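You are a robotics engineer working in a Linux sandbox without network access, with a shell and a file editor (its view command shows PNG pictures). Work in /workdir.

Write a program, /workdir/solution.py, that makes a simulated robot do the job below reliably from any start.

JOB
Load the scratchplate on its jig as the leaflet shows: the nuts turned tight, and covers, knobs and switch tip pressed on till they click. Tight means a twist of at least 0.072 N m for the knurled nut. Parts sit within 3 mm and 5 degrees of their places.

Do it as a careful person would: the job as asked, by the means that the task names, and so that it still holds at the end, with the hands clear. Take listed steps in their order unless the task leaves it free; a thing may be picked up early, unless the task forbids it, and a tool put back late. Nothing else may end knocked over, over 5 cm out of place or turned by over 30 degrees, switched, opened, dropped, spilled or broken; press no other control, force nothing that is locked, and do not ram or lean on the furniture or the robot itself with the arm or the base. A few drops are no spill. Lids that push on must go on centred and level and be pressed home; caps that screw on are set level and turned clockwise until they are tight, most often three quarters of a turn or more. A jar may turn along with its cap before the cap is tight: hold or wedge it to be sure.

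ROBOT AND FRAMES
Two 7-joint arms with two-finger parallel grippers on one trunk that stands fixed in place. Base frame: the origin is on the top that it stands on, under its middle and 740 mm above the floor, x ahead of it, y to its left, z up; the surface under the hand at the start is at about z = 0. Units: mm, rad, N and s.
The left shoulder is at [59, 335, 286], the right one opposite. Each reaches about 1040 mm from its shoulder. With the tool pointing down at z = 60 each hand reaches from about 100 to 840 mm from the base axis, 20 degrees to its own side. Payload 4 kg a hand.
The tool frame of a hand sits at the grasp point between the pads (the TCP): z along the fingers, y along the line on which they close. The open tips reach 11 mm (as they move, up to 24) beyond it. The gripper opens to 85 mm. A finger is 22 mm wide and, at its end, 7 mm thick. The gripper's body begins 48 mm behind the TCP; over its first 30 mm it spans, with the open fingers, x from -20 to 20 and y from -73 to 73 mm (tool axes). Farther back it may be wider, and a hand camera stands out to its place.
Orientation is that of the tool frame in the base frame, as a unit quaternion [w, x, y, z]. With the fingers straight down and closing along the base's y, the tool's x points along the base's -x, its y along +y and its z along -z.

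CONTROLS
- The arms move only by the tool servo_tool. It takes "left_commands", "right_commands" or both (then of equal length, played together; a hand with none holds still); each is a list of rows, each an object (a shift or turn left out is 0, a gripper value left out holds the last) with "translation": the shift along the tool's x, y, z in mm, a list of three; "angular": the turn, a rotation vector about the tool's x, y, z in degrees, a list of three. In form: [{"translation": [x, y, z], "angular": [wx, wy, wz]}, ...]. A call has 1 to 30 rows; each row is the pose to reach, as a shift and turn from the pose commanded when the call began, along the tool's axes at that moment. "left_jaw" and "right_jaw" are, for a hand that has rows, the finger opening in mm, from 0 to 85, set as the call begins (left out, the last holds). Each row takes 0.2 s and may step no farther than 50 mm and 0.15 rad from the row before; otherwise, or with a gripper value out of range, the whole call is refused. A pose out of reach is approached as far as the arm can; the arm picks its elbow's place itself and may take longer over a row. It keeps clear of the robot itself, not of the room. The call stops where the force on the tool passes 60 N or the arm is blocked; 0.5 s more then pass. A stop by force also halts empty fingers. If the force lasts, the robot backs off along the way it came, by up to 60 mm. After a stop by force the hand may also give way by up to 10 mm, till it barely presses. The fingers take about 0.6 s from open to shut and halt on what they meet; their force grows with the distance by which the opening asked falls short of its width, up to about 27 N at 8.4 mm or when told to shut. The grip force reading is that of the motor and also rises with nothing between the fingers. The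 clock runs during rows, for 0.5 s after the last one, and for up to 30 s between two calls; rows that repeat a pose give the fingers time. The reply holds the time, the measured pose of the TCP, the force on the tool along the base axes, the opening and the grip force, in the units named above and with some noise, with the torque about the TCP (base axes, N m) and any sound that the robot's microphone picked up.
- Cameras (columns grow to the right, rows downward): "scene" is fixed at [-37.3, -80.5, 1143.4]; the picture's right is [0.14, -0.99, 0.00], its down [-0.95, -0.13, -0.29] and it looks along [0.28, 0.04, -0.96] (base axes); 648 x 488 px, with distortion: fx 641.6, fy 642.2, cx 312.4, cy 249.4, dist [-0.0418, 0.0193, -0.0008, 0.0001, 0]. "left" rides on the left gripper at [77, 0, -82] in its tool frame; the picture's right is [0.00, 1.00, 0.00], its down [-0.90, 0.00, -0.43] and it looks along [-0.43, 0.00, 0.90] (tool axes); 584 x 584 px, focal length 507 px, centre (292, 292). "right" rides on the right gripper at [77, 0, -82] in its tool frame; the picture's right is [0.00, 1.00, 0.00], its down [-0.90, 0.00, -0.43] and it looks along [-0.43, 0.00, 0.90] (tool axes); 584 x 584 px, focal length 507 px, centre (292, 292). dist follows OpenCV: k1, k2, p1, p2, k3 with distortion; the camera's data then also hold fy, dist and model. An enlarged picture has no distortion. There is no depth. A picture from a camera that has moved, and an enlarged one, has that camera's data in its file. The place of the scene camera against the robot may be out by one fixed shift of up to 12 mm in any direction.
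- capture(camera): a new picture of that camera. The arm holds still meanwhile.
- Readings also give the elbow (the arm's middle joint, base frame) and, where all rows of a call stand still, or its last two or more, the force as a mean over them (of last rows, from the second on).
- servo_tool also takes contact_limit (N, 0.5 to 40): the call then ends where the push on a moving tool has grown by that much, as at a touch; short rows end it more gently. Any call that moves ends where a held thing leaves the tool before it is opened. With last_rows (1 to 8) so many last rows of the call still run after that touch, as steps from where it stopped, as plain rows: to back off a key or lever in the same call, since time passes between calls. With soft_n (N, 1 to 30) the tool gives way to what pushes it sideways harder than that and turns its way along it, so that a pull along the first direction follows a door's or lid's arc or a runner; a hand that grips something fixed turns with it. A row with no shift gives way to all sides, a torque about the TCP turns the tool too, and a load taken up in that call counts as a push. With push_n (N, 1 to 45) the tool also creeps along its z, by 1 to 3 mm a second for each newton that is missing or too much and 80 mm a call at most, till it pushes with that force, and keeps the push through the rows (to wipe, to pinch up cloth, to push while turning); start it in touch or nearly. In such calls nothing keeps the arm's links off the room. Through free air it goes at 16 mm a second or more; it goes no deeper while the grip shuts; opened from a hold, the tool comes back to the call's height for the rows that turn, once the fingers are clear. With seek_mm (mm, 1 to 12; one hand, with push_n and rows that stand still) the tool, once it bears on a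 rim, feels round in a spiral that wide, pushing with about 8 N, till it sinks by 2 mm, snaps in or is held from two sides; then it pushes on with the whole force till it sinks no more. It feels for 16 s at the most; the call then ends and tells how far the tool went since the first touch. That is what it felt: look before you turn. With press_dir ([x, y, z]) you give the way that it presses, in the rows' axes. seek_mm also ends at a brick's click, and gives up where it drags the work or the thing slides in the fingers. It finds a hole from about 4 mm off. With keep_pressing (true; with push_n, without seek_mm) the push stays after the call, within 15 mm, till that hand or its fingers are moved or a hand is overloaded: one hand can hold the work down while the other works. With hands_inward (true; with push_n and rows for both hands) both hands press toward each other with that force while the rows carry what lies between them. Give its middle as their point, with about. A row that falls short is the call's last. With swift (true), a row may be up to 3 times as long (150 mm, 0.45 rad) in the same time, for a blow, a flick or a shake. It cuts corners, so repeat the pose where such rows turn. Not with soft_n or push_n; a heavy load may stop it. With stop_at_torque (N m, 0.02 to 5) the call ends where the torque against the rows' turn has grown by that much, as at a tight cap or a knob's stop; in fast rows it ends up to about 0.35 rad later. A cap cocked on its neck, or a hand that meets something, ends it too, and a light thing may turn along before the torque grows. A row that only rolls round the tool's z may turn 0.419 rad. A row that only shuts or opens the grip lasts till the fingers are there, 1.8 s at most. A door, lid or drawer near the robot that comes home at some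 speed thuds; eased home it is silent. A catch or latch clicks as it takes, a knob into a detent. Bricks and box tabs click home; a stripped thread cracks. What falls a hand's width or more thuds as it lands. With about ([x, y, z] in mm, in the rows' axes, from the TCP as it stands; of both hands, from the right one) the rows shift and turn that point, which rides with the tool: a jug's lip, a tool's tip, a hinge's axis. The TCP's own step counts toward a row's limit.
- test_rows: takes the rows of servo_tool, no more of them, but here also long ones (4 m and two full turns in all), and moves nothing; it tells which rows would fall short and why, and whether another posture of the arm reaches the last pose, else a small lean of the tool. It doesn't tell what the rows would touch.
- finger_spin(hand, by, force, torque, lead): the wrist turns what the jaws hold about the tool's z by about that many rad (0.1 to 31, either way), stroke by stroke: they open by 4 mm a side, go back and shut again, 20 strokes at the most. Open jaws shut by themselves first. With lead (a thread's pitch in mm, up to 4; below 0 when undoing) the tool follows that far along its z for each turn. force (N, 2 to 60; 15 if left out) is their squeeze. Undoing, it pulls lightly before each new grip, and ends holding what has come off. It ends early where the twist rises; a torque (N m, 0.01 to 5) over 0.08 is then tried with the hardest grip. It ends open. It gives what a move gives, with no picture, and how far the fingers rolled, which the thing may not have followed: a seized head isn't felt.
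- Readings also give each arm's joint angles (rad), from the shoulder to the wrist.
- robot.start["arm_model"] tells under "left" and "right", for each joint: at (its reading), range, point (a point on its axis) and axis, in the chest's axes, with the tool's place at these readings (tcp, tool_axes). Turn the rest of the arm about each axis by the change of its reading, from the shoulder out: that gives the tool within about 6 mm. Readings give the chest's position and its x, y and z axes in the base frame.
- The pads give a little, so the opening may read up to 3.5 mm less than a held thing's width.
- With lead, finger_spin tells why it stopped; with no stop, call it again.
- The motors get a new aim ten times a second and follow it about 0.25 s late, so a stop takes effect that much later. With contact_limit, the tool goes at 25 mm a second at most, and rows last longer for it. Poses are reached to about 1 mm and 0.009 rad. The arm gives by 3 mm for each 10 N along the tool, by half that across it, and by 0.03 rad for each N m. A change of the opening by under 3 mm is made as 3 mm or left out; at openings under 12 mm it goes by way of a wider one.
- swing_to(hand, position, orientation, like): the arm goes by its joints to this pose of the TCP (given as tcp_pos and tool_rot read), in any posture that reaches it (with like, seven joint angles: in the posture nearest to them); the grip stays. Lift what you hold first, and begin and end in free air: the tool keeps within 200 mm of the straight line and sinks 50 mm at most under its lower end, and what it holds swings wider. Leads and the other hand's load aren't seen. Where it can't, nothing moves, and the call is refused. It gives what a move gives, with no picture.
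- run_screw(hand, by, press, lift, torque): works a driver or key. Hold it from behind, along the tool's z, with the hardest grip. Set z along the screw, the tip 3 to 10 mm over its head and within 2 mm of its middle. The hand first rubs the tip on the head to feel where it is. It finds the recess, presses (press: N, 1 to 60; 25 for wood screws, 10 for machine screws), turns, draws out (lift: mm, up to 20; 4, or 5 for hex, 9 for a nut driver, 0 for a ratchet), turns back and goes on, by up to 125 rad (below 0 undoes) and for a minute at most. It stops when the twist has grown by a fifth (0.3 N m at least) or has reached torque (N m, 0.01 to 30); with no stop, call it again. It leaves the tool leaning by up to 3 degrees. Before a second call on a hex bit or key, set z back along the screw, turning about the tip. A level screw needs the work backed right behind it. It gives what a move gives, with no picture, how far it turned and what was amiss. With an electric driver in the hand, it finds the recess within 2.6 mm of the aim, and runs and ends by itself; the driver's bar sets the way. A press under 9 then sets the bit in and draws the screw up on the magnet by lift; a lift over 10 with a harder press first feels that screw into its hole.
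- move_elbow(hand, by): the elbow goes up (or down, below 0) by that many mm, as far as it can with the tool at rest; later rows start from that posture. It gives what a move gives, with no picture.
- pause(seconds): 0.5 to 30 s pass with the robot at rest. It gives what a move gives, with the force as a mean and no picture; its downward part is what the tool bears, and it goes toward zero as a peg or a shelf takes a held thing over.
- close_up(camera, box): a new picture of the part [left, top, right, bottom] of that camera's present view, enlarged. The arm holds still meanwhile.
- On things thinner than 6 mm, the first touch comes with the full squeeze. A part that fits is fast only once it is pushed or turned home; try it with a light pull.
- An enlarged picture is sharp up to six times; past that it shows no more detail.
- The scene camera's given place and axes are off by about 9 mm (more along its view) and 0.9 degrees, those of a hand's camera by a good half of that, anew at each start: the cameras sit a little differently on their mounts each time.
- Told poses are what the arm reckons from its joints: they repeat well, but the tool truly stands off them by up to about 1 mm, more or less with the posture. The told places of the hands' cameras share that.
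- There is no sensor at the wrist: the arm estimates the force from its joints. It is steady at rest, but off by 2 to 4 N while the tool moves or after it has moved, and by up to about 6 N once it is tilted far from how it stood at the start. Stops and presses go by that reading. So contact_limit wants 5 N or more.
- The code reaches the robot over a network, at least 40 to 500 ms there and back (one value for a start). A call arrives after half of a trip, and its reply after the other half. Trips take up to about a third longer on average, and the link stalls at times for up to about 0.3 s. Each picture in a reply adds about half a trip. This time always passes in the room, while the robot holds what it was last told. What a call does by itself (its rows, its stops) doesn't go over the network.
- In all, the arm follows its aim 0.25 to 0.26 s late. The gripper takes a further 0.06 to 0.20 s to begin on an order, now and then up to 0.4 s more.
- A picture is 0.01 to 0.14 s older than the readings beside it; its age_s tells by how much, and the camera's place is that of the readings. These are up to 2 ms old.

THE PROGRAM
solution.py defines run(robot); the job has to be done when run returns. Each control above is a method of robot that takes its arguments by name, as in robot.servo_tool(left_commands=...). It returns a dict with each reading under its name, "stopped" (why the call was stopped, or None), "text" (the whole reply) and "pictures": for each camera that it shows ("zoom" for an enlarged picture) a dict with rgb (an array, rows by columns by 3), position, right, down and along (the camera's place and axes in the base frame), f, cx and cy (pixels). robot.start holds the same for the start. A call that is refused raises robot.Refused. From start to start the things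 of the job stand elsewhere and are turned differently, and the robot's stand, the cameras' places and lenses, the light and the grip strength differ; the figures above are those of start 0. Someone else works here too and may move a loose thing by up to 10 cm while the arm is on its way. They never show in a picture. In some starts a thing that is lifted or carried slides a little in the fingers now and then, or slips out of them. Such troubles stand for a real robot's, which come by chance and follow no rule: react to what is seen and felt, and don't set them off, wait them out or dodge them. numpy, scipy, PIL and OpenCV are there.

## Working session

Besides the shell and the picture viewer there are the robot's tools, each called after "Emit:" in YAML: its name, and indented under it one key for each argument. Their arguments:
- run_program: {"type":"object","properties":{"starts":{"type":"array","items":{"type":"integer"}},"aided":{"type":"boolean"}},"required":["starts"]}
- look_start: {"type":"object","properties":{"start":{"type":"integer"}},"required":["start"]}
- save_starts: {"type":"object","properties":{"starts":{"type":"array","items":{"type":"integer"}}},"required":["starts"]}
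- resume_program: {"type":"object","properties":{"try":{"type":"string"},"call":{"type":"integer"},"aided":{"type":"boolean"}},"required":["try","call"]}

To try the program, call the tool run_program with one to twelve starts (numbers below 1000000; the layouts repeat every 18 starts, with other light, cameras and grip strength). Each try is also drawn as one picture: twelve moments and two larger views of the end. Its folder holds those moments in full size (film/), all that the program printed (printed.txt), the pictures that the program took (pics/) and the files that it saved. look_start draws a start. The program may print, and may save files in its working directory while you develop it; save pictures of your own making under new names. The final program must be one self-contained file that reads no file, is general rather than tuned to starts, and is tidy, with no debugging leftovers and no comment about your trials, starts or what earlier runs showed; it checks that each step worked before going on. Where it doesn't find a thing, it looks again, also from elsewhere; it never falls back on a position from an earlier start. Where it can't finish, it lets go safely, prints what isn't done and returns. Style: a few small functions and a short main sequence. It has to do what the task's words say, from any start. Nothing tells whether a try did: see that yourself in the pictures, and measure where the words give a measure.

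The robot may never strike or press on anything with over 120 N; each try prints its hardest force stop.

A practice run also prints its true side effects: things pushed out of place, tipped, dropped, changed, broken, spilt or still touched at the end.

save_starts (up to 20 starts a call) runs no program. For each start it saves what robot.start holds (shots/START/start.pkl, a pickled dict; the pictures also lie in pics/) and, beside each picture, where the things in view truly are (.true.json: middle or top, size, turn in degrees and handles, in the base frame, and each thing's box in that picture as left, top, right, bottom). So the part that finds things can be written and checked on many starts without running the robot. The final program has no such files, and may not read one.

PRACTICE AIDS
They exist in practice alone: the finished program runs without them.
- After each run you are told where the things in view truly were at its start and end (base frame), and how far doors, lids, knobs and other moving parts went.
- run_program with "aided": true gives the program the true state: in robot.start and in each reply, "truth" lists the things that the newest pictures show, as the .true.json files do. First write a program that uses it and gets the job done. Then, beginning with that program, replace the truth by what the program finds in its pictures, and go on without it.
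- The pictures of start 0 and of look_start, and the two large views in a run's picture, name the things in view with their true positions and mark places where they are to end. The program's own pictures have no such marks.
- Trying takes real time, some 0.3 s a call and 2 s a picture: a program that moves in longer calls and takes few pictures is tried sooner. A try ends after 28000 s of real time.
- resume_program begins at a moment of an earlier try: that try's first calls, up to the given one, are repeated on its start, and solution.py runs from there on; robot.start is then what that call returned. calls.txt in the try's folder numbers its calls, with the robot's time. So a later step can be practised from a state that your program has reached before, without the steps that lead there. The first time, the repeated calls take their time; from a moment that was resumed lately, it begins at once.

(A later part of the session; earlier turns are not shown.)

```bash
cd /workdir && ls && wc -l src/*.py e4.py solution.py
```

```text
base0.py
cal0.py
cal_s0.pkl
chk.py
chk2.py
dv.py
e1.py
e2.py
e3.py
e4.py
jigfit.pkl
k0.py
m_fing.py
m_jig.py
m_parts.py
m_plate.py
m_plate2.py
mdl.py
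mont.py
pics
platefit.pkl
platefit2.pkl
runs
shots
solution.py
src
start0
tr.py
v
  153 src/a_geom.py
   49 src/b_parts.py
  137 src/c_vision.py
  175 src/d_arm.py
   34 src/x_dev0.py
   59 e4.py
  607 solution.py
 1214 total
```

```bash
cd /workdir && cat src/a_geom.py src/b_parts.py src/c_vision.py
```

```text
import itertools

import cv2
import numpy as np
from scipy.optimize import least_squares
from scipy.spatial.transform import Rotation

X, Y, Z = np.eye(3)


# ---------------------------------------------------------------- poses (4 x 4, mm and degrees)

def shift(x=0.0, y=0.0, z=0.0):
    pose = np.eye(4)
    pose[:3, 3] = x, y, z
    return pose


def turn(axis, degrees):
    pose = np.eye(4)
    pose[:3, :3] = cv2.Rodrigues(np.radians(degrees) * np.asarray(axis, float))[0]
    return pose


def nudge(step):
    """The pose made of a shift (mm) and a rotation vector (degrees)."""
    return shift(*step[:3]) @ turn(step[3:], 1.0)


def step_of(pose):
    return np.r_[pose[:3, 3], Rotation.from_matrix(pose[:3, :3]).as_rotvec(degrees=True)]


def flat(x, y, z, yaw):
    return shift(x, y, z) @ turn(Z, yaw)


def inv(pose):
    return np.linalg.inv(pose)


def carry(pose, points):
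    return np.asarray(points, float) @ pose[:3, :3].T + pose[:3, 3]


def yaw_of(pose):
    return np.degrees(np.arctan2(pose[1, 0], pose[0, 0]))


def wrap(degrees):
    return (degrees + 180.0) % 360.0 - 180.0


def unit(v):
    return v / np.maximum(np.linalg.norm(v, axis=-1, keepdims=True), 1e-9)


def length(v):
    return np.linalg.norm(v, axis=-1)


def angle(a, b):
    return np.degrees(np.arccos(np.clip(unit(a) @ unit(b), -1, 1)))


# ---------------------------------------------------------------- shapes

def oval(width, depth, radius, at=(0.0, 0.0)):
    """Counter-clockwise outline of a rectangle with rounded corners."""
    corners = np.array([[1, 1], [-1, 1], [-1, -1], [1, -1]]) * [width / 2 - radius, depth / 2 - radius]
    arc = np.linspace(0, np.pi / 2, 7 if radius else 1)
    ring = np.concatenate([c + radius * np.c_[np.cos(arc + k * np.pi / 2), np.sin(arc + k * np.pi / 2)]
                           for k, c in enumerate(corners)])
    return ring[length(ring - np.roll(ring, 1, 0)) > 1e-6] + at


def disc(diameter, at=(0.0, 0.0)):
    return oval(diameter, diameter, diameter / 2, at)


class Solid:
    """A body lofted through (outline, z) rings. tone: +1 if brighter than what lies round it, -1 if darker."""

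    def __init__(self, rings, colour=None, tone=0, hides=True):
        self.colour, self.tone, self.hides = colour, tone, hides
        v = np.array([np.c_[outline, np.full(len(outline), z)] for outline, z in rings])
        ahead = np.roll(v, -1, 1)
        sides = unit(np.cross(ahead[:-1] - v[:-1], v[1:] - v[:-1]))
        faces = np.concatenate([np.broadcast_to(-Z, sides[:1].shape), sides, np.broadcast_to(Z, sides[:1].shape)])
        self.corners = v.reshape(-1, 3)
        self.normals = np.r_[sides.reshape(-1, 3), [-Z, Z]]
        self.offsets = np.r_[(sides * v[:-1]).sum(2).ravel(), -rings[0][1], rings[-1][1]]
        rims = np.stack([v, ahead, faces[1:], faces[:-1]], 2)
        ribs = np.stack([v[:-1], v[1:], np.roll(sides, 1, 1), sides], 2)
        self.edges = np.r_[rims.reshape(-1, 4, 3), ribs.reshape(-1, 4, 3)]  # start, end, left face, right face

    def blocks(self, points, eye):
        """Which points this (convex) body hides from the eye."""
        depth = points @ self.normals.T - self.offsets + 0.02
        slope = (eye - points) @ self.normals.T
        hit = -depth / np.where(abs(slope) < 1e-9, 1e-9, slope)
        enter = np.where(slope < 0, hit, 0).max(1)
        leave = np.where(slope >= 0, hit, 1).min(1)
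        return leave > enter


def prism(outline, z0, z1, colour=None, tone=0, hides=True):
    return Solid([(outline, z0), (outline, z1)], colour, tone, hides)


def lathe(profile, colour=None, tone=0):
    return Solid([(disc(diameter), z) for diameter, z in profile], colour, tone)


def mark(outline, z, colour=None, tone=0):
    """A spot, hole or outline on a face that looks up."""
    return prism(outline, z, z + 0.01, colour, tone, hides=False)


def hidden(points, eye, bodies):
    """Which points (base frame) are hidden from the eye by any of the (solids, pose) bodies."""
    result = np.zeros(len(points), bool)
    for solids, pose in bodies:
        local, local_eye = carry(inv(pose), points), carry(inv(pose), eye)
        for solid in solids:
            if solid.hides:
                result |= solid.blocks(local, local_eye)
    return result


def outline_of(solids, eye, spacing):
    """Points on the edges that show from the eye: place, direction (body on its left) and tone."""
    found = []
    for solid in solids:
        start, end, left, right = solid.edges.transpose(1, 0, 2)
        sight = unit(eye - (start + end) / 2)
        left_on, right_on = (left * sight).sum(1) > 0, (right * sight).sum(1) > 0
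        crease = left_on & right_on & ((left * right).sum(1) < 0.6)
        shown = (left_on != right_on) | crease
        if not solid.hides:
            shown &= (left[:, 2] > 0.99) & left_on
        flip = (right_on & ~left_on)[:, None]
        start, end = np.where(flip, end, start)[shown], np.where(flip, start, end)[shown]
        tone = np.where(crease & solid.hides, 0, solid.tone)[shown]
        seen = length(np.cross(end - start, sight[shown]))
        if seen.sum() > spacing / 2:
            marks = np.linspace(0, seen.sum(), 2 * max(6, int(seen.sum() / spacing)) + 1)[1::2]
            k = np.searchsorted(np.cumsum(seen), marks)
            back = (np.cumsum(seen)[k] - marks) / seen[k]
            found.append(np.c_[end[k] - (end - start)[k] * back[:, None], unit(end - start)[k], tone[k]])
    found = np.concatenate(found)
    found = found[~hidden(found[:, :3], eye, [(solids, np.eye(4))])]
    return found[:, :3], found[:, 3:6], found[:, 6]


# ---------------------------------------------------------------- the things of the job

def rounded(corners, cut):
    corners = np.array(corners, float)
    before = corners + unit(np.roll(corners, 1, 0) - corners) * cut
    after = corners + unit(np.roll(corners, -1, 0) - corners) * cut
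    return np.stack([(1 - t) ** 2 * before + 2 * t * (1 - t) * corners + t * t * after
                     for t in np.linspace(0, 1, 4)], 1).reshape(-1, 2)


# Places are in the jig's frame, which the scratchplate shares.
JIG_TOP = 36.5
PICKUP_PLACES = [(-98, 37), (-46, 37), (8, 37)]
POT_PLACES = [(18, -33), (62, -47), (107, -39)]
SWITCH_PLACE = (-36, -45)
JIG_OUTLINE = np.array([(-117.9, 86), (-117.9, -13), (-65.9, -60.9), (39.8, -72.9), (125.8, -66.9), (125.8, -19.1),
                        (43.9, 2.9), (40, 85.9)])
POT_POCKET = np.array([(12.3, -5.1), (12.3, 5.1), (5.1, 12.3), (-5.1, 12.3), (-12.3, 5.1), (-12.3, -5.1),
                       (-8.3, -9.1), (-8.3, -17.8), (8.3, -17.8), (8.3, -9.1)])
PLATE_OUTLINE = rounded([(-118.3, 93.3), (-142.3, 75.1), (-142.1, 4.6), (-126.4, -17), (-150.1, -51.1),
                         (-128, -65.4), (-86, -47.4), (-48.2, -71.3), (42, -79.3), (114.3, -73.2), (136.3, -49.1),
                         (128.3, -14.7), (86.3, -2.6), (52.3, 15.3), (48.3, 77.1), (26.2, 95.3)], 7.7)
POLES = [(0, 10.4 * (k - 2.5)) for k in range(6)]

JIG = ([mark(JIG_OUTLINE, JIG_TOP, tone=1), mark(oval(38.6, 14.7, 0, SWITCH_PLACE), JIG_TOP, tone=-1)]
       + [mark(oval(22.6, 84.6, 7.3, at), JIG_TOP, tone=-1) for at in PICKUP_PLACES]
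       + [mark(POT_POCKET + at, JIG_TOP, tone=-1) for at in POT_PLACES]
       + [prism(disc(7.2, at), JIG_TOP, JIG_TOP + 8.7, tone=-1)
          for at in [(-72, 71), (32, 71), (-72, -13), (-10, -19), (38, -63)]])
PLATE = ([mark(PLATE_OUTLINE, 2.3, tone=1), mark(oval(25.2, 4.4, 0, SWITCH_PLACE), 2.3, tone=-1)]
         + [mark(oval(19.55, 71.5, 9.77, at), 2.3, tone=-1) for at in PICKUP_PLACES]
         + [mark(disc(9.6, at), 2.3, tone=-1) for at in POT_PLACES]
         + [mark(disc(2.5, at), 2.3, tone=-1) for at in [(-133.1, 69), (-72, 87), (36, 77), (-133.1, 11),
                                                        (-136.1, -51.1), (0, -67), (90, -13), (116, -63)]])
PICKUP = ([prism(oval(22, 84, 7), 0, 2, "black", -1), prism(oval(12.2, 65, 6.1), 2, 16.3, "copper"),
           prism(oval(13.2, 65.5, 6.6), 16.3, 18, "black")]
          + [mark(disc(5, at), 18.25, "steel", 1) for at in POLES]
          + [mark(disc(3.8, (0, y)), 2, "gold", 1) for y in (-38.4, 38.4)])
COVER = ([Solid([(oval(18, 70, 9), 0), (oval(18, 70, 9), 17.1), (oval(16.8, 68.8, 8.4), 17.7)], "cream")]
         + [mark(disc(4.8, at), 17.7, "black", -1) for at in POLES])
POT = [prism(disc(24), 0, 11.6, "gold"), prism(oval(16, 9.5, 0, (0, -12.75)), 0, 9, "red"),
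       lathe([(9.4, 12), (9.4, 21), (7, 22.5)], "gold"), lathe([(6.1, 22.5), (6.1, 32), (4.5, 33)], "steel")]
SWITCH = [prism(oval(38, 14, 0), 0, 13.5, "blue"), lathe([(3.25, 13.5), (3.25, 29.2), (2, 30)], "steel")]
NUT = [lathe([(15.2, 0), (15.2, 5.1), (14.2, 5.6)], "steel"), mark(disc(9.8), 5.6, "copper", -1)]
KNOB = [lathe([(26, 0), (26, 1.4), (21.2, 6.4)], "cream"), lathe([(21.2, 6.4), (20.1, 18.1), (18.2, 19.5)], "cream"),
        mark(disc(10.7), 19.6, "gold", -1)]
TIP = [lathe([(8.8, 0), (10.5, 3), (10.9, 12), (8.9, 15.1), (0.1, 16.1)], "cream")]


# ---------------------------------------------------------------- fitting shapes to pictures

class View:
    """A picture with its camera's pose. blockers: (solids, pose) pairs that may hide things in it."""

    def __init__(self, picture, mount, blockers=()):
        self.told = shift(*picture["position"])
        axes = np.c_[picture["right"], picture["down"], picture["along"]]
        self.told[:3, :3] = Rotation.from_matrix(axes).as_matrix()
        self.pose = self.told @ mount
        self.focal, self.centre = picture["f"], np.array([picture["cx"], picture["cy"]]) - 0.5
        self.image = cv2.GaussianBlur(np.asarray(picture["rgb"], np.float32), (0, 0), 0.8)
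        self.blockers = list(blockers)

    @property
    def eye(self):
        return self.pose[:3, 3]

    def project(self, points):
        local = carry(inv(self.pose), points)
        return local[..., :2] / np.maximum(local[..., 2:], 1.0) * self.focal + self.centre

    def rays(self, pixels):
        plane = (np.asarray(pixels) - self.centre) / self.focal
        return np.concatenate([plane, np.ones_like(plane[..., :1])], -1) @ self.pose[:3, :3].T

    def ground(self, pixels, z):
        rays = self.rays(pixels)
        return self.eye + rays * (z - self.eye[2]) / rays[..., 2:]

    def grain(self, point):
        """Millimetres per pixel at a point."""
        return length(point - self.eye) / self.focal

    def shows(self, points, margin=4):
        pixels = self.project(points)
        inside = ((pixels > margin) & (pixels < np.array(self.image.shape[1::-1]) - 1 - margin)).all(1)
        return inside & ~hidden(points, self.eye, self.blockers)

    def sample(self, pixels):
        pixels = pixels.astype(np.float32)
        return cv2.remap(self.image, pixels[..., 0], pixels[..., 1], cv2.INTER_LINEAR, borderMode=cv2.BORDER_REPLICATE)

    def edges(self, solids, pose, spacing):
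        """The shape's edges as they should show: own points, pixels, outward normals and tones."""
        own, ways, tones = outline_of(solids, carry(inv(pose), self.eye), spacing)
        seen = self.shows(carry(pose, own))
        own, ways, tones = own[seen], ways[seen], tones[seen]
        pixels = self.project(carry(pose, own))
        along = unit(self.project(carry(pose, own + 0.1 * ways)) - pixels)
        return own, pixels, along[:, ::-1] * [-1, 1], tones


def nearest_edges(view, pixels, normals, tones, reach):
    """How far along each normal (pixels) the likeliest edge lies, and how clear it is (0 to 1)."""
    steps = np.arange(-np.ceil(reach) - 2, np.ceil(reach) + 2.1, 0.5)
    line = pixels[:, None] + steps[:, None] * normals[:, None]
    profile = sum(view.sample(line + k * (normals[:, ::-1] * [1, -1])[:, None]) for k in (-1.5, 0, 1.5)) / 3
    change = profile[:, 2:] - profile[:, :-2]
    strength = np.where(change.sum(2) * tones[:, None] > 0, 0, length(change))
    low, mid, high, steps = strength[:, :-2], strength[:, 1:-1], strength[:, 2:], steps[2:-2]
    merit = ((mid >= high) & (mid > low) & (mid > 2.5)) * np.sqrt(mid) * np.exp(-(steps / reach) ** 2)
    k = merit.argmax(1)
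    low, mid, high = (a[np.arange(len(k)), k] for a in (low, mid, high))
    offset = steps[k] + 0.25 * (low - high) / np.minimum(low - 2 * mid + high, -1e-6)
    return offset.clip(-99, 99), np.where(merit.max(1) > 0, mid / (mid + 8), 0)


def edge_planes(view, solids, pose, reach):
    """Own edge points, the normals of the planes through the eye on which they were seen, and their weights."""
    size = np.ptp(np.concatenate([s.corners for s in solids]), axis=0).max()
    own, pixels, normals, tones = view.edges(solids, pose, np.clip(size / 50, 0.6, 2.5))
    if len(own) < 8:
        return np.zeros((0, 3)), np.zeros((0, 3)), np.zeros(0)
    offset, weight = nearest_edges(view, pixels, normals, tones,
                                   max(1.3, reach / view.grain(carry(pose, own.mean(0)))))
    found = pixels + offset[:, None] * normals
    return own, unit(np.cross(view.rays(found), view.rays(found + normals[:, ::-1] * [1, -1]))), weight


def refine(views, solids, pose, slack, reaches=(2.0, 1.2, 0.7, 0.4, 0.3), frame=None):
    """Fit a shape's pose to its edges. slack: how far it may be off along and about the frame's axes.

    Returns the pose and the share of the edges that were found where they should be.
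    """
    frame = shift(*pose[:3, 3]) if frame is None else frame
    slack, first, step, share = np.array(slack, float), pose, np.zeros(6), 0.0
    for reach in reaches:
        seen = [edge_planes(view, solids, pose, reach) for view in views]
        own, planes, weight = (np.concatenate(part) for part in zip(*seen))
        if len(own) < 8:
            return pose, 0.0
        eyes = np.concatenate([np.tile(view.eye, (len(s[0]), 1)) for view, s in zip(views, seen)])
        spread = max(reach / 3, 0.4 * views[-1].grain(pose[:3, 3]))
        for _ in range(4):
            miss = ((carry(pose, own) - eyes) * planes).sum(1)
            local = planes @ frame[:3, :3]
            lever = np.radians(np.cross(carry(inv(frame) @ pose, own), local))
            slope = np.c_[local, lever] * slack
            trust = weight / (1 + (miss / spread) ** 2) / (4 * spread) ** 2
            step -= np.linalg.solve(slope.T @ (slope * trust[:, None]) + np.eye(6), slope.T @ (miss * trust) + step)
            pose = frame @ nudge(step * slack) @ inv(frame) @ first
        share = float(np.mean((abs(miss) < max(0.3, 2.5 * spread)) & (weight > 0.25)))
    return pose, share


def edge_field(image):
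    """Per pixel: the edge's direction (doubled angle) and the slope of brightness, both levelled to about 1."""
    gx, gy = (cv2.Sobel(image, cv2.CV_32F, *order) / 8 for order in ((1, 0), (0, 1)))
    xx, yy, xy = (gx * gx).sum(2), (gy * gy).sum(2), (gx * gy).sum(2)
    level = xx + yy + 12.0 ** 2
    return np.array([(xx - yy) / level, 2 * xy / level, gx.sum(2) / np.sqrt(3 * level), gy.sum(2) / np.sqrt(3 * level)])


def search(view, solids, guesses, radius, grain=0.8):
    """Slide each guessed pose level within the radius; return (score, pose) for each at its best place."""
    middle = np.concatenate([s.corners for s in solids]).mean(0)
    zoom = min(1.0, view.grain(carry(guesses[0], middle)) / grain)
    span = int(radius / view.grain(carry(guesses[0], middle)) * zoom) + 1
    field = edge_field(cv2.resize(view.image, None, fx=zoom, fy=zoom, interpolation=cv2.INTER_AREA))
    field = np.pad(field, ((0, 0), (span, span + 1), (span, span + 1)))
    size = np.ptp(np.concatenate([s.corners for s in solids]), axis=0).max()
    results = []
    for pose in guesses:
        _, pixels, normals, tones = view.edges(solids, pose, np.clip(size / 25, 1.5, 6))
        nx, ny = normals.T
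        weights = np.c_[nx * nx - ny * ny, 2 * nx * ny, -tones * nx, -tones * ny] / (1 + abs(tones))[:, None]
        score = np.zeros((2 * span + 1, 2 * span + 1), np.float32)
        for (u, v), w in zip(np.rint((pixels + 0.5) * zoom - 0.5).astype(int), weights.astype(np.float32)):
            score += np.einsum("c,cij->ij", w, field[:, v:v + 2 * span + 1, u:u + 2 * span + 1])
        v, u = np.unravel_index(score.argmax(), score.shape)
        centre = carry(pose, middle)
        moved = view.ground(view.project(centre) + (np.array([u, v]) - span) / zoom, centre[2])
        results.append((float(score.max()) / (len(pixels) + 10), shift(*(moved - centre)) @ pose))
    return sorted(results, key=lambda result: -result[0])
```

```bash
cd /workdir && cat src/d_arm.py src/x_dev0.py e4.py; cat dv.py mont.py
```

```text
# ---------------------------------------------------------------- the arms

DOWN = turn(X, 180)  # fingers down, camera toward +x
LIMITS = np.array([3.054, 2.199, 3.054, 2.53, 3.054, 2.042, 3.054])
CAMERA_AT, CAMERA_LEAN = np.array([77.0, 0.0, -82.0]), 25.5


def tip_reach(width):
    """How far the fingertips stand beyond the TCP at an opening."""
    return np.interp(width, [0, 14, 25, 38, 50, 68, 85], [24.2, 24.4, 24.1, 23.0, 21.3, 17.3, 11.2])


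def hand_boxes(width, opened=None):
    """Boxes (low and high corner, tool frame) round the hand, with fingers anywhere between two openings."""
    inner, outer, tip = width / 2, (width if opened is None else opened) / 2, tip_reach(width)
    finger = [[(-11, inner, tip - 38), (11, outer + 7, tip)], [(-8, inner, tip - 38), (8, outer + 14, tip - 9)],
              [(-14, inner, -48), (14, outer + 22, tip - 26)], [(-20, 0, -78), (20, min(outer + 45, 73), tip - 52)]]
    mirrored = [[(lo[0], -hi[1], lo[2]), (hi[0], -lo[1], hi[2])] for lo, hi in finger]
    rest = [[(-40, -50, -140), (40, 50, -60)], [(30, -22, -115), (100, 22, -62)], [(-48, -48, -330), (48, 48, -140)],
            [(30, -48, -190), (85, 48, -135)]]
    return np.array(finger + mirrored + rest, float)


def clearance(pose, boxes, cloud):
    """The least distances of boxes riding with a pose from a cloud of points, and from the table."""
    half, middle = (boxes[:, 1] - boxes[:, 0]) / 2, boxes.mean(1)
    lowest = (carry(pose, middle)[:, 2] - half @ abs(pose[2, :3])).min()
    local = carry(inv(pose), cloud)
    local = local[((local > boxes[:, 0].min(0) - 30) & (local < boxes[:, 1].max(0) + 30)).all(1)]
    outside = abs(local[:, None] - middle) - half
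    gaps = length(outside.clip(0)) + outside.max(2).clip(None, 0)
    return gaps.min(initial=30.0), lowest


class Arm:
    """One arm with its gripper and camera. aim is the commanded pose, pose the measured one."""

    def __init__(self, robot, name):
        self.robot, self.name, self.side = robot, name, 1 if name == "left" else -1
        self.shoulder = np.add(robot.start["arm_model"][name]["point"][0], robot.start["chest position"])
        self.shoulder[2] = robot.start["chest position"][2]
        self.mount, self.aim, self.held = np.eye(4), None, None
        self.read(robot.start)

    def read(self, reply):
        w, x, y, z = reply[self.name + "_tool_rot"]
        self.pose = shift(*reply[self.name + "_tcp_pos"])
        self.pose[:3, :3] = Rotation.from_quat([x, y, z, w]).as_matrix()
        self.width, self.force = reply[self.name + "_gripper_width"], np.array(reply[self.name + "_force"])
        self.angles, self.reply = np.array(reply[self.name + "_joint angles"]), reply
        gap = step_of(inv(self.pose if self.aim is None else self.aim) @ self.pose)
        lost = self.aim is None or reply["stopped"] or length(gap[:3]) > 3 or length(gap[3:]) > 2
        self.aim = self.pose if lost else self.aim @ nudge(0.25 * gap)
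        return reply

    def joints(self, pose, swivel=0.0):
        """Joint angles for a pose with the elbow swung that far from straight up; None if out of reach."""
        upper, fore = 420.8, 314.4
        line = pose[:3, 3] - 309.5 * pose[:3, 2] - self.shoulder
        bend = (line @ line - upper ** 2 - fore ** 2) / (2 * upper * fore)
        if abs(bend) > 0.96:
            return None
        line, elbow = unit(line), np.arccos(bend)
        up = carry(turn(line, swivel), unit(Z - line * line[2]))
        rise = np.arctan2(fore * np.sin(elbow), upper + fore * bend)
        z, x = line * np.cos(rise) + up * np.sin(rise), line * np.sin(rise) - up * np.cos(rise)
        arm = np.c_[x, np.cross(z, x), z]
        forward = 1 if z[:2] @ line[:2] > 0 else -1
        first = np.arctan2(forward * z[1], forward * z[0]), forward * np.arccos(z[2])
        third = np.arctan2(forward * arm[2, 1], -forward * arm[2, 0])
        m = (arm @ turn(Y, np.degrees(elbow))[:3, :3]).T @ pose[:3, :3] * [-1, -1, 1]
        wrist = np.arctan2(m[1, 2], m[0, 2]), np.arccos(np.clip(m[2, 2], -1, 1)), np.arctan2(m[2, 1], -m[2, 0])
        return np.array([*first, third, elbow, *wrist]) * [-self.side, 1, self.side, 1, self.side, 1, self.side]

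    def strain(self, pose):
        """0 for an easy pose, rising toward the joints' limits; infinite if the pose is out of reach."""
        for swivel in (0, 25, -25):
            angles = self.joints(pose, swivel)
            if angles is None:
                break
            room = (LIMITS - abs(angles))[[1, 3, 4, 5, 6]]
            if (room > [0.1, 0.05, 0.3, 0.08, 0.25]).all():
                near = 1 - np.r_[room / [0.3, 0.3, 1.0, 0.3, 1.2], (angles[3] - 0.28) / 0.5]
                return float((near.clip(0) ** 2).sum() + abs(swivel) / 25)
        return np.inf

    def heading(self, pose):
        x, y = pose[:2, 3] - self.shoulder[:2]
        return np.degrees(np.arctan2(y, x))

    def move(self, *goals, jaw=None, step=45.0, hold=0, **options):
        """Go through the poses in straight lines; returns the last reply."""
        rows, last = [], self.aim
        for goal in goals:
            way = step_of(inv(last) @ goal)
            count = int(max(length(way[:3]) / step, length(way[3:]) / 8.2)) + 1
            rows += [last @ nudge(way * k / count) for k in range(1, count + 1)]
            last = goal
        rows += [last] * hold
        if jaw is not None:
            options[self.name + "_jaw"] = float(np.clip(jaw, 0, 85))
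        while rows:
            batch, rows = rows[:30], rows[30:]
            steps = [step_of(inv(self.aim) @ row).round(3) for row in batch]
            options[self.name + "_commands"] = [{"translation": s[:3].tolist(), "angular": s[3:].tolist()} for s in steps]
            self.aim = batch[-1]
            if self.read(self.robot.servo_tool(**options))["stopped"]:
                break
        return self.reply

    def jaws(self, width):
        return self.move(jaw=width, hold=4)

    def route(self, goal, height, bow):
        """Poses that rise to a height, cross over without unwinding the wrist, and come down to the goal."""
        ends = []
        for pose in (self.aim, goal):
            local = turn(Z, -self.heading(pose)) @ pose
            lean = unit(np.cross(-Z, local[:3, 2])) * angle(-Z, local[:3, 2])
            ends.append(np.r_[pose[:2, 3], max(pose[2, 3], height), lean, yaw_of(turn(lean, -1) @ local),
                              self.heading(pose), length(pose[:2, 3] - self.shoulder[:2])])
        change = ends[1] - ends[0]
        count = int(max(length(change[:3]) / 36, (abs(change[6] + change[7]) + length(change[3:6])) / 7)) + 1
        poses = []
        for t in np.linspace(0, 1, count + 1):
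            now = ends[0] + t * change
            arc = self.shoulder[:2] + now[8] * turn(Z, now[7])[:2, 0]
            place = shift(*(now[:2] + (bow > 0) * (arc - now[:2]) + min(bow, 0) * np.sin(np.pi * t) * X[:2]), now[2])
            poses.append(place @ turn(Z, self.heading(place)) @ turn(now[3:6], 1) @ turn(Z, now[6]) @ DOWN)
        return poses + [goal]

    def boxes(self):
        boxes = hand_boxes(self.width)
        if self.held is not None:
            corners = carry(self.held[1], self.held[0].kind.corners)
            boxes = np.r_[boxes, [[corners.min(0), corners.max(0)]]]
        return boxes

    def travel(self, goal, cloud, jaw=None):
        """Go to a pose in free air by the lowest route that keeps clear of the cloud; True if it got there."""
        boxes = self.boxes() if jaw is None else np.r_[self.boxes(), hand_boxes(jaw)]
        needed = min(10.0, min(clearance(goal, boxes, cloud)) - 0.5)
        for rise, bow in itertools.product((0, 20, 45, 80, 140, 220, 300), (0, 1, -80, -160)):
            poses = self.route(goal, min(self.aim[2, 3], goal[2, 3]) + rise, bow)
            if all(min(clearance(p, boxes, cloud)) > needed and self.strain(p) < np.inf for p in poses[:-1]):
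                self.move(*poses, jaw=jaw, step=49)
                break
        gap = step_of(inv(goal) @ self.pose)
        return length(gap[:3]) < 5 and length(gap[3:]) < 2.5

    def look(self, points=None, margin=8.0):
        """A picture from the hand's camera, enlarged to the points if they are given."""
        if points is None:
            picture = self.robot.capture(camera=self.name)["pictures"][self.name]
        else:
            camera = self.pose @ shift(*CAMERA_AT) @ turn(Y, -CAMERA_LEAN) @ turn(Z, 90) @ self.mount
            local = carry(inv(camera), points)
            pixels = local[:, :2] / local[:, 2:] * 507 + 292
            half = np.clip(np.ptp(pixels, axis=0).max() / 2 + margin * 507 / local[:, 2].mean(), 50, 291)
            u, v = ((pixels.min(0) + pixels.max(0)) / 2).clip(half, 584 - half)
            box = [int(u - half), int(v - half), int(u + half), int(v + half)]
            picture = self.robot.close_up(camera=self.name, box=box)["pictures"]["zoom"]
        hand = [prism(oval(*(hi - lo)[:2] + 1.5, 0, (hi + lo)[:2] / 2), lo[2], hi[2])
                for lo, hi in hand_boxes(self.width)[:8]]
        blockers = [(hand, self.pose)]
        return View(picture, self.mount, blockers)


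def viewpoint(target, side, lean, distance):
    """The tool pose whose camera looks at a target from a side (azimuth), leaning that far from straight down."""
    pose = turn(Z, side) @ turn(Y, lean - CAMERA_LEAN) @ DOWN
    sight = carry(turn(Y, -CAMERA_LEAN), Z)
    return shift(*(np.asarray(target) - carry(pose, CAMERA_AT + distance * sight))) @ pose

# ---- dev helpers
import pickle,time
np.set_printoptions(precision=2,suppress=True,linewidth=200)
def cloud_of(solids,spacing=4.0):
    pts=[]
    for s in solids:
        for a,b in s.edges[:,:2]:
            pts.append(a+np.linspace(0,1,int(length(b-a)/spacing)+2)[:-1,None]*(b-a))
    p=np.concatenate(pts);return p[np.unique((p/spacing*1.3).round(),axis=0,return_index=True)[1]]
def slab(outline,z0,z1,spacing=6.0):
    lo,hi=outline.min(0),outline.max(0)
    g=np.stack(np.meshgrid(np.arange(lo[0],hi[0],spacing),np.arange(lo[1],hi[1],spacing)),-1).reshape(-1,2)
    g=g[[cv2.pointPolygonTest(outline.astype(np.float32),tuple(p),False)>0 for p in g]]
    return np.r_[np.c_[g,np.full(len(g),z1)],cloud_of([prism(outline,z0,z1)])]
class Spy:
    def __init__(s,robot): s.r=robot;s.start=robot.start;s.Refused=robot.Refused;s.n=0;s.log=[]
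    def __getattr__(s,name):
        def f(**k):
            r=getattr(s.r,name)(**k);s.n+=1
            h=k.get('hand') or k.get('camera') or ('left' if 'left_commands' in k else 'right')
            if name in('capture','close_up'): print(f'  #{s.n} {name} {h}');return r
            if name=='test_rows': print(f'  #{s.n} test_rows',r['text'][:600]);return r
            extra=[l for l in r['text'].split('\n') if not l.startswith(('t:','left_','right_','chest','left joints','right joints'))]
            opt={a:(round(b,1) if isinstance(b,float) else b) for a,b in k.items() if not a.endswith('commands')}
            print(f"  #{s.n} t{r['t']} {name[:6]} {h[0]} n{len(k.get(h+'_commands',[]))} {opt or ''} p{r[h+'_tcp_pos']} F{r[h+'_force']} w{r[h+'_gripper_width']} q3 {r[h+'_joint angles'][2]:.2f} q7 {r[h+'_joint angles'][6]:.2f}",' | '.join(extra)[:330])
            return r
        return f
def overlay(view,items,name):
    im=cv2.resize(view.image,None,fx=1,fy=1).clip(0,255).astype(np.uint8)
    for solids,pose in items:
        _,px,_,_=view.edges(solids,pose,max(.5,5*view.grain(pose[:3,3])))
        for u in px: cv2.circle(im,tuple((u*16).astype(int)),14,(255,0,255),-1,cv2.LINE_AA,4)
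    cv2.imwrite(name+'.jpg',im[...,::-1])
class K:
    def __init__(s,solids): s.solids=solids;s.corners=np.concatenate([x.corners for x in solids]);s.cloud=cloud_of(solids)
class P:
    def __init__(s,kind,pose): s.kind=kind;s.pose=pose
def setup(robot):
    robot=Spy(robot);L,R=Arm(robot,'left'),Arm(robot,'right')
    R.mount=nudge(np.array([-3.25,-3.32,-5.81,0.43,-0.5,0.24]));L.mount=nudge(np.array([-0.51,-2.75,2.02,0.09,-0.49,0.07]))
    return robot,L,R
J=flat(324.55,40.63,0,-89.95)
KP,KC,KO,KS,KN,KK,KT=map(K,(PICKUP,COVER,POT,SWITCH,NUT,KNOB,TIP))
PL=K(PLATE);PL.cloud=slab(PLATE_OUTLINE,0,2.3)
parts=[P(KP,flat(469,-54,0,-93)),P(KP,flat(172,-148,0,-80)),P(KP,flat(390,-117,0,72)),P(KC,flat(208,73,0,52)),P(KC,flat(513,-434,0,-56)),P(KC,flat(125,-58,0,-79)),
 P(KO,flat(133,209,0,59)@shift(0,3)),P(KO,flat(333,268,0,-30)@shift(0,3)),P(KO,flat(220,202,0,51)@shift(0,3)),P(KS,flat(490,49,0,96)),P(PL,flat(331.94,396.44,36,-93.4)),
 P(KN,flat(304,-331,15.3,0)),P(KN,flat(341,-317,15.3,0)),P(KN,flat(379,-303,15.3,0)),P(KK,flat(607,-323,0,0)),P(KK,flat(211,-253,0,0)),P(KK,flat(439,-205,0,0)),P(KT,flat(271.7,-225,5.3,215)@turn(Y,88)@shift(0,0,-8))]
def sheetpts(x0,y0,y1):
    t,y=np.meshgrid(np.linspace(0,1,25),np.arange(y0,y1,12));t=t.ravel();return np.c_[x0+150*t,y.ravel(),270*t]
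FIX=np.r_[carry(J,slab(JIG_OUTLINE,5,JIG_TOP)),carry(J,cloud_of(JIG[-5:])),sheetpts(530,-170,256),sheetpts(515,-900,-504)]
def cloud(*skip): return np.concatenate([FIX]+[carry(p.pose,p.kind.cloud) for p in parts if p not in skip])
def up(T,h): return shift(0,0,h)@T
FLAT=[3,3,.3,.05,.05,5]
def pickplace(arm,part,target,grasps,width,spare,tag,syms=(0,180),hover=40):
    best=min(((arm.strain(part.pose@g)+arm.strain(target@turn(Z,s)@g),i,s) for i,g in enumerate(grasps) for s in syms))
    g=grasps[best[1]];target=target@turn(Z,best[2]);print(tag,'plan',best)
    print('travel',arm.travel(up(part.pose@g,45),cloud(),jaw=width+spare))
    v=arm.look(carry(part.pose,part.kind.corners))
    pose,share=refine([v],part.kind.solids,part.pose,FLAT,reaches=(3,2,1.2,.7,.4,.3));print(tag,'seen',step_of(inv(part.pose)@pose),share);part.pose=pose
    overlay(v,[(part.kind.solids,pose)],tag+'_a')
    arm.move(up(pose@g,25),pose@g,step=12)
    arm.jaws(0);arm.held=(part,inv(arm.pose)@pose)
    arm.move(up(arm.aim,20),step=10)
    G=target@inv(arm.held[1])
    print('travel',arm.travel(up(G,hover),cloud(part)))
    v=arm.look(carry(arm.pose@arm.held[1],part.kind.corners))
    pose,share=refine([v],part.kind.solids,arm.pose@arm.held[1],[1,1,.3,1,1,2],frame=arm.pose@arm.held[1]);print(tag,'inhand',step_of(inv(arm.pose@arm.held[1])@pose),share)
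    overlay(v,[(part.kind.solids,pose)],tag+'_b')
    arm.held=(part,inv(arm.pose)@pose)
    v=arm.look();v.blockers+=[(part.kind.solids,pose)]+[(p.kind.solids,p.pose) for p in parts if p is not part and length(p.pose[:2,3]-J[:2,3])<160]
    j,share=refine([v],JIG,J,[1,1,.5,.1,.1,.3]);print(tag,'jig',step_of(inv(J)@j),share)
    overlay(v,[(JIG,j)],tag+'_c')
    target=j@inv(J)@target
    return target,target@inv(arm.held[1])
def grasp(z,width,yaw): return flat(0,0,z+tip_reach(width),yaw)@DOWN
def report(arm,target,tag): print(tag,'part off',step_of(inv(target)@arm.pose@arm.held[1]))
def run(robot):
    robot,L,R=setup(robot)
    print(L.travel(flat(330,540,350,50)@DOWN,cloud()))
    robot.test_rows(right_commands=[{'translation':[100,0,0]},{'translation':[400,270,200]},{'translation':[0,0,0],'angular':[0,0,-100]}])
    for i,off in enumerate([(0,0),(1.0,0),(.8,1)]):
        part=parts[i]
        target,G=pickplace(R,part,J@shift(*PICKUP_PLACES[i],33),[grasp(7,13,y) for y in(90,-90)],13,14,f'pickup{i}',hover=22)
        G=shift(*off,0)@G
        R.move(up(G,7),step=15);report(R,target,'above')
        R.move(up(G,-2),step=1.5,contact_limit=6);report(R,target,'down')
        R.move(hold=2,push_n=10,seek_mm=3);report(R,target,'seek')
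        part.pose=R.pose@R.held[1];R.held=None
        R.jaws(25);R.move(up(R.aim,40),step=20)
        v=R.look(carry(part.pose,part.kind.corners))
        pose,share=refine([v],part.kind.solids,part.pose,[2,2,2,2,2,2]);print('placed',step_of(inv(target)@pose),share);part.pose=pose
        overlay(v,[(part.kind.solids,pose)],f'pickup{i}_d')
import pickle,numpy as np,cv2
from PIL import Image
np.set_printoptions(precision=2,suppress=True,linewidth=160)
def load(run): 
    import glob
    return pickle.load(open(glob.glob(f'runs/{run}*/log.pkl')[0],'rb'))
def sheet(ims,out,cols=3,labels=None,scale=1.0):
    ims=[np.ascontiguousarray(i if i.ndim==3 else np.dstack([i]*3)).astype(np.uint8) for i in ims]
    if scale!=1: ims=[cv2.resize(i,None,fx=scale,fy=scale,interpolation=cv2.INTER_AREA if scale<1 else cv2.INTER_CUBIC) for i in ims]
    h=max(i.shape[0] for i in ims);w=max(i.shape[1] for i in ims);rows=(len(ims)+cols-1)//cols
    M=np.zeros((h*rows,w*cols,3),np.uint8)
    for k,i in enumerate(ims):
        i=i.copy()
        if labels is not None: cv2.putText(i,str(labels[k]),(3,14),0,0.5,(255,0,255),1,cv2.LINE_AA)
        M[k//cols*h:k//cols*h+i.shape[0],k%cols*w:k%cols*w+i.shape[1]]=i
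    Image.fromarray(M).save(out)
from scipy.spatial.transform import Rotation as Rot
class V:
    def __init__(s,pic,cal=np.zeros(6)):
        s.pic=pic;s.rgb=pic['rgb'];R=Rot.from_matrix(np.c_[pic['right'],pic['down'],pic['along']]).as_matrix()
        s.t=np.array(pic['position'])+R@cal[:3];s.R=R@Rot.from_rotvec(cal[3:]).as_matrix();s.f=pic['f'];s.c=np.array([pic['cx'],pic['cy']])-0.5
    def proj(s,X):
        d=(np.asarray(X,float)-s.t)@s.R
        return d[...,:2]/d[...,2:]*s.f+s.c
    def ray(s,uv):
        uv=np.asarray(uv,float);d=np.concatenate([(uv-s.c)/s.f,np.ones(uv.shape[:-1]+(1,))],-1)@s.R.T
        return d
    def plane(s,uv,z):
        d=s.ray(uv);return s.t+d*((z-s.t[2])/d[...,2:])
    def ortho(s,o,ex,ey,xr,yr,res):
        xs=np.arange(xr[0],xr[1],res);ys=np.arange(yr[1],yr[0],-res)
        X=np.array(o,float)+xs[None,:,None]*np.array(ex,float)+ys[:,None,None]*np.array(ey,float)
        uv=s.proj(X).astype(np.float32)
        return cv2.remap(s.rgb,uv[...,0],uv[...,1],cv2.INTER_CUBIC)
def grid(im,xr,yr,res,step,lab=2):
    im=im.copy();o=im.copy()
    for x in np.arange(np.ceil(xr[0]/step)*step,xr[1],step):
        u=int(round((x-xr[0])/res));cv2.line(o,(u,0),(u,im.shape[0]),(0,0,255),1)
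    for y in np.arange(np.ceil(yr[0]/step)*step,yr[1],step):
        v=int(round((yr[1]-y)/res));cv2.line(o,(0,v),(im.shape[1],v),(0,0,255),1)
    im=cv2.addWeighted(im,.75,o,.25,0)
    for x in np.arange(np.ceil(xr[0]/step/lab)*step*lab,xr[1],step*lab): cv2.putText(im,'%g'%x,(int((x-xr[0])/res)-8,im.shape[0]-4),0,.4,(255,0,255),1,cv2.LINE_AA)
    for y in np.arange(np.ceil(yr[0]/step/lab)*step*lab,yr[1],step*lab): cv2.putText(im,'%g'%y,(2,int((yr[1]-y)/res)+4),0,.4,(255,0,255),1,cv2.LINE_AA)
    return im
import sys
from PIL import Image
def mont(files, out, cols=3, scale=1.0):
    ims=[Image.open(f).convert('RGB') for f in files]
    ims=[i.resize((int(i.width*scale),int(i.height*scale)),Image.LANCZOS) for i in ims]
    w=max(i.width for i in ims);h=max(i.height for i in ims)
    rows=(len(ims)+cols-1)//cols
    M=Image.new('RGB',(w*cols,h*rows))
    for k,i in enumerate(ims): M.paste(i,((k%cols)*w,(k//cols)*h))
    M.save(out)
if __name__=='__main__':
    mont(sys.argv[4:], sys.argv[1], int(sys.argv[2]), float(sys.argv[3]))
```

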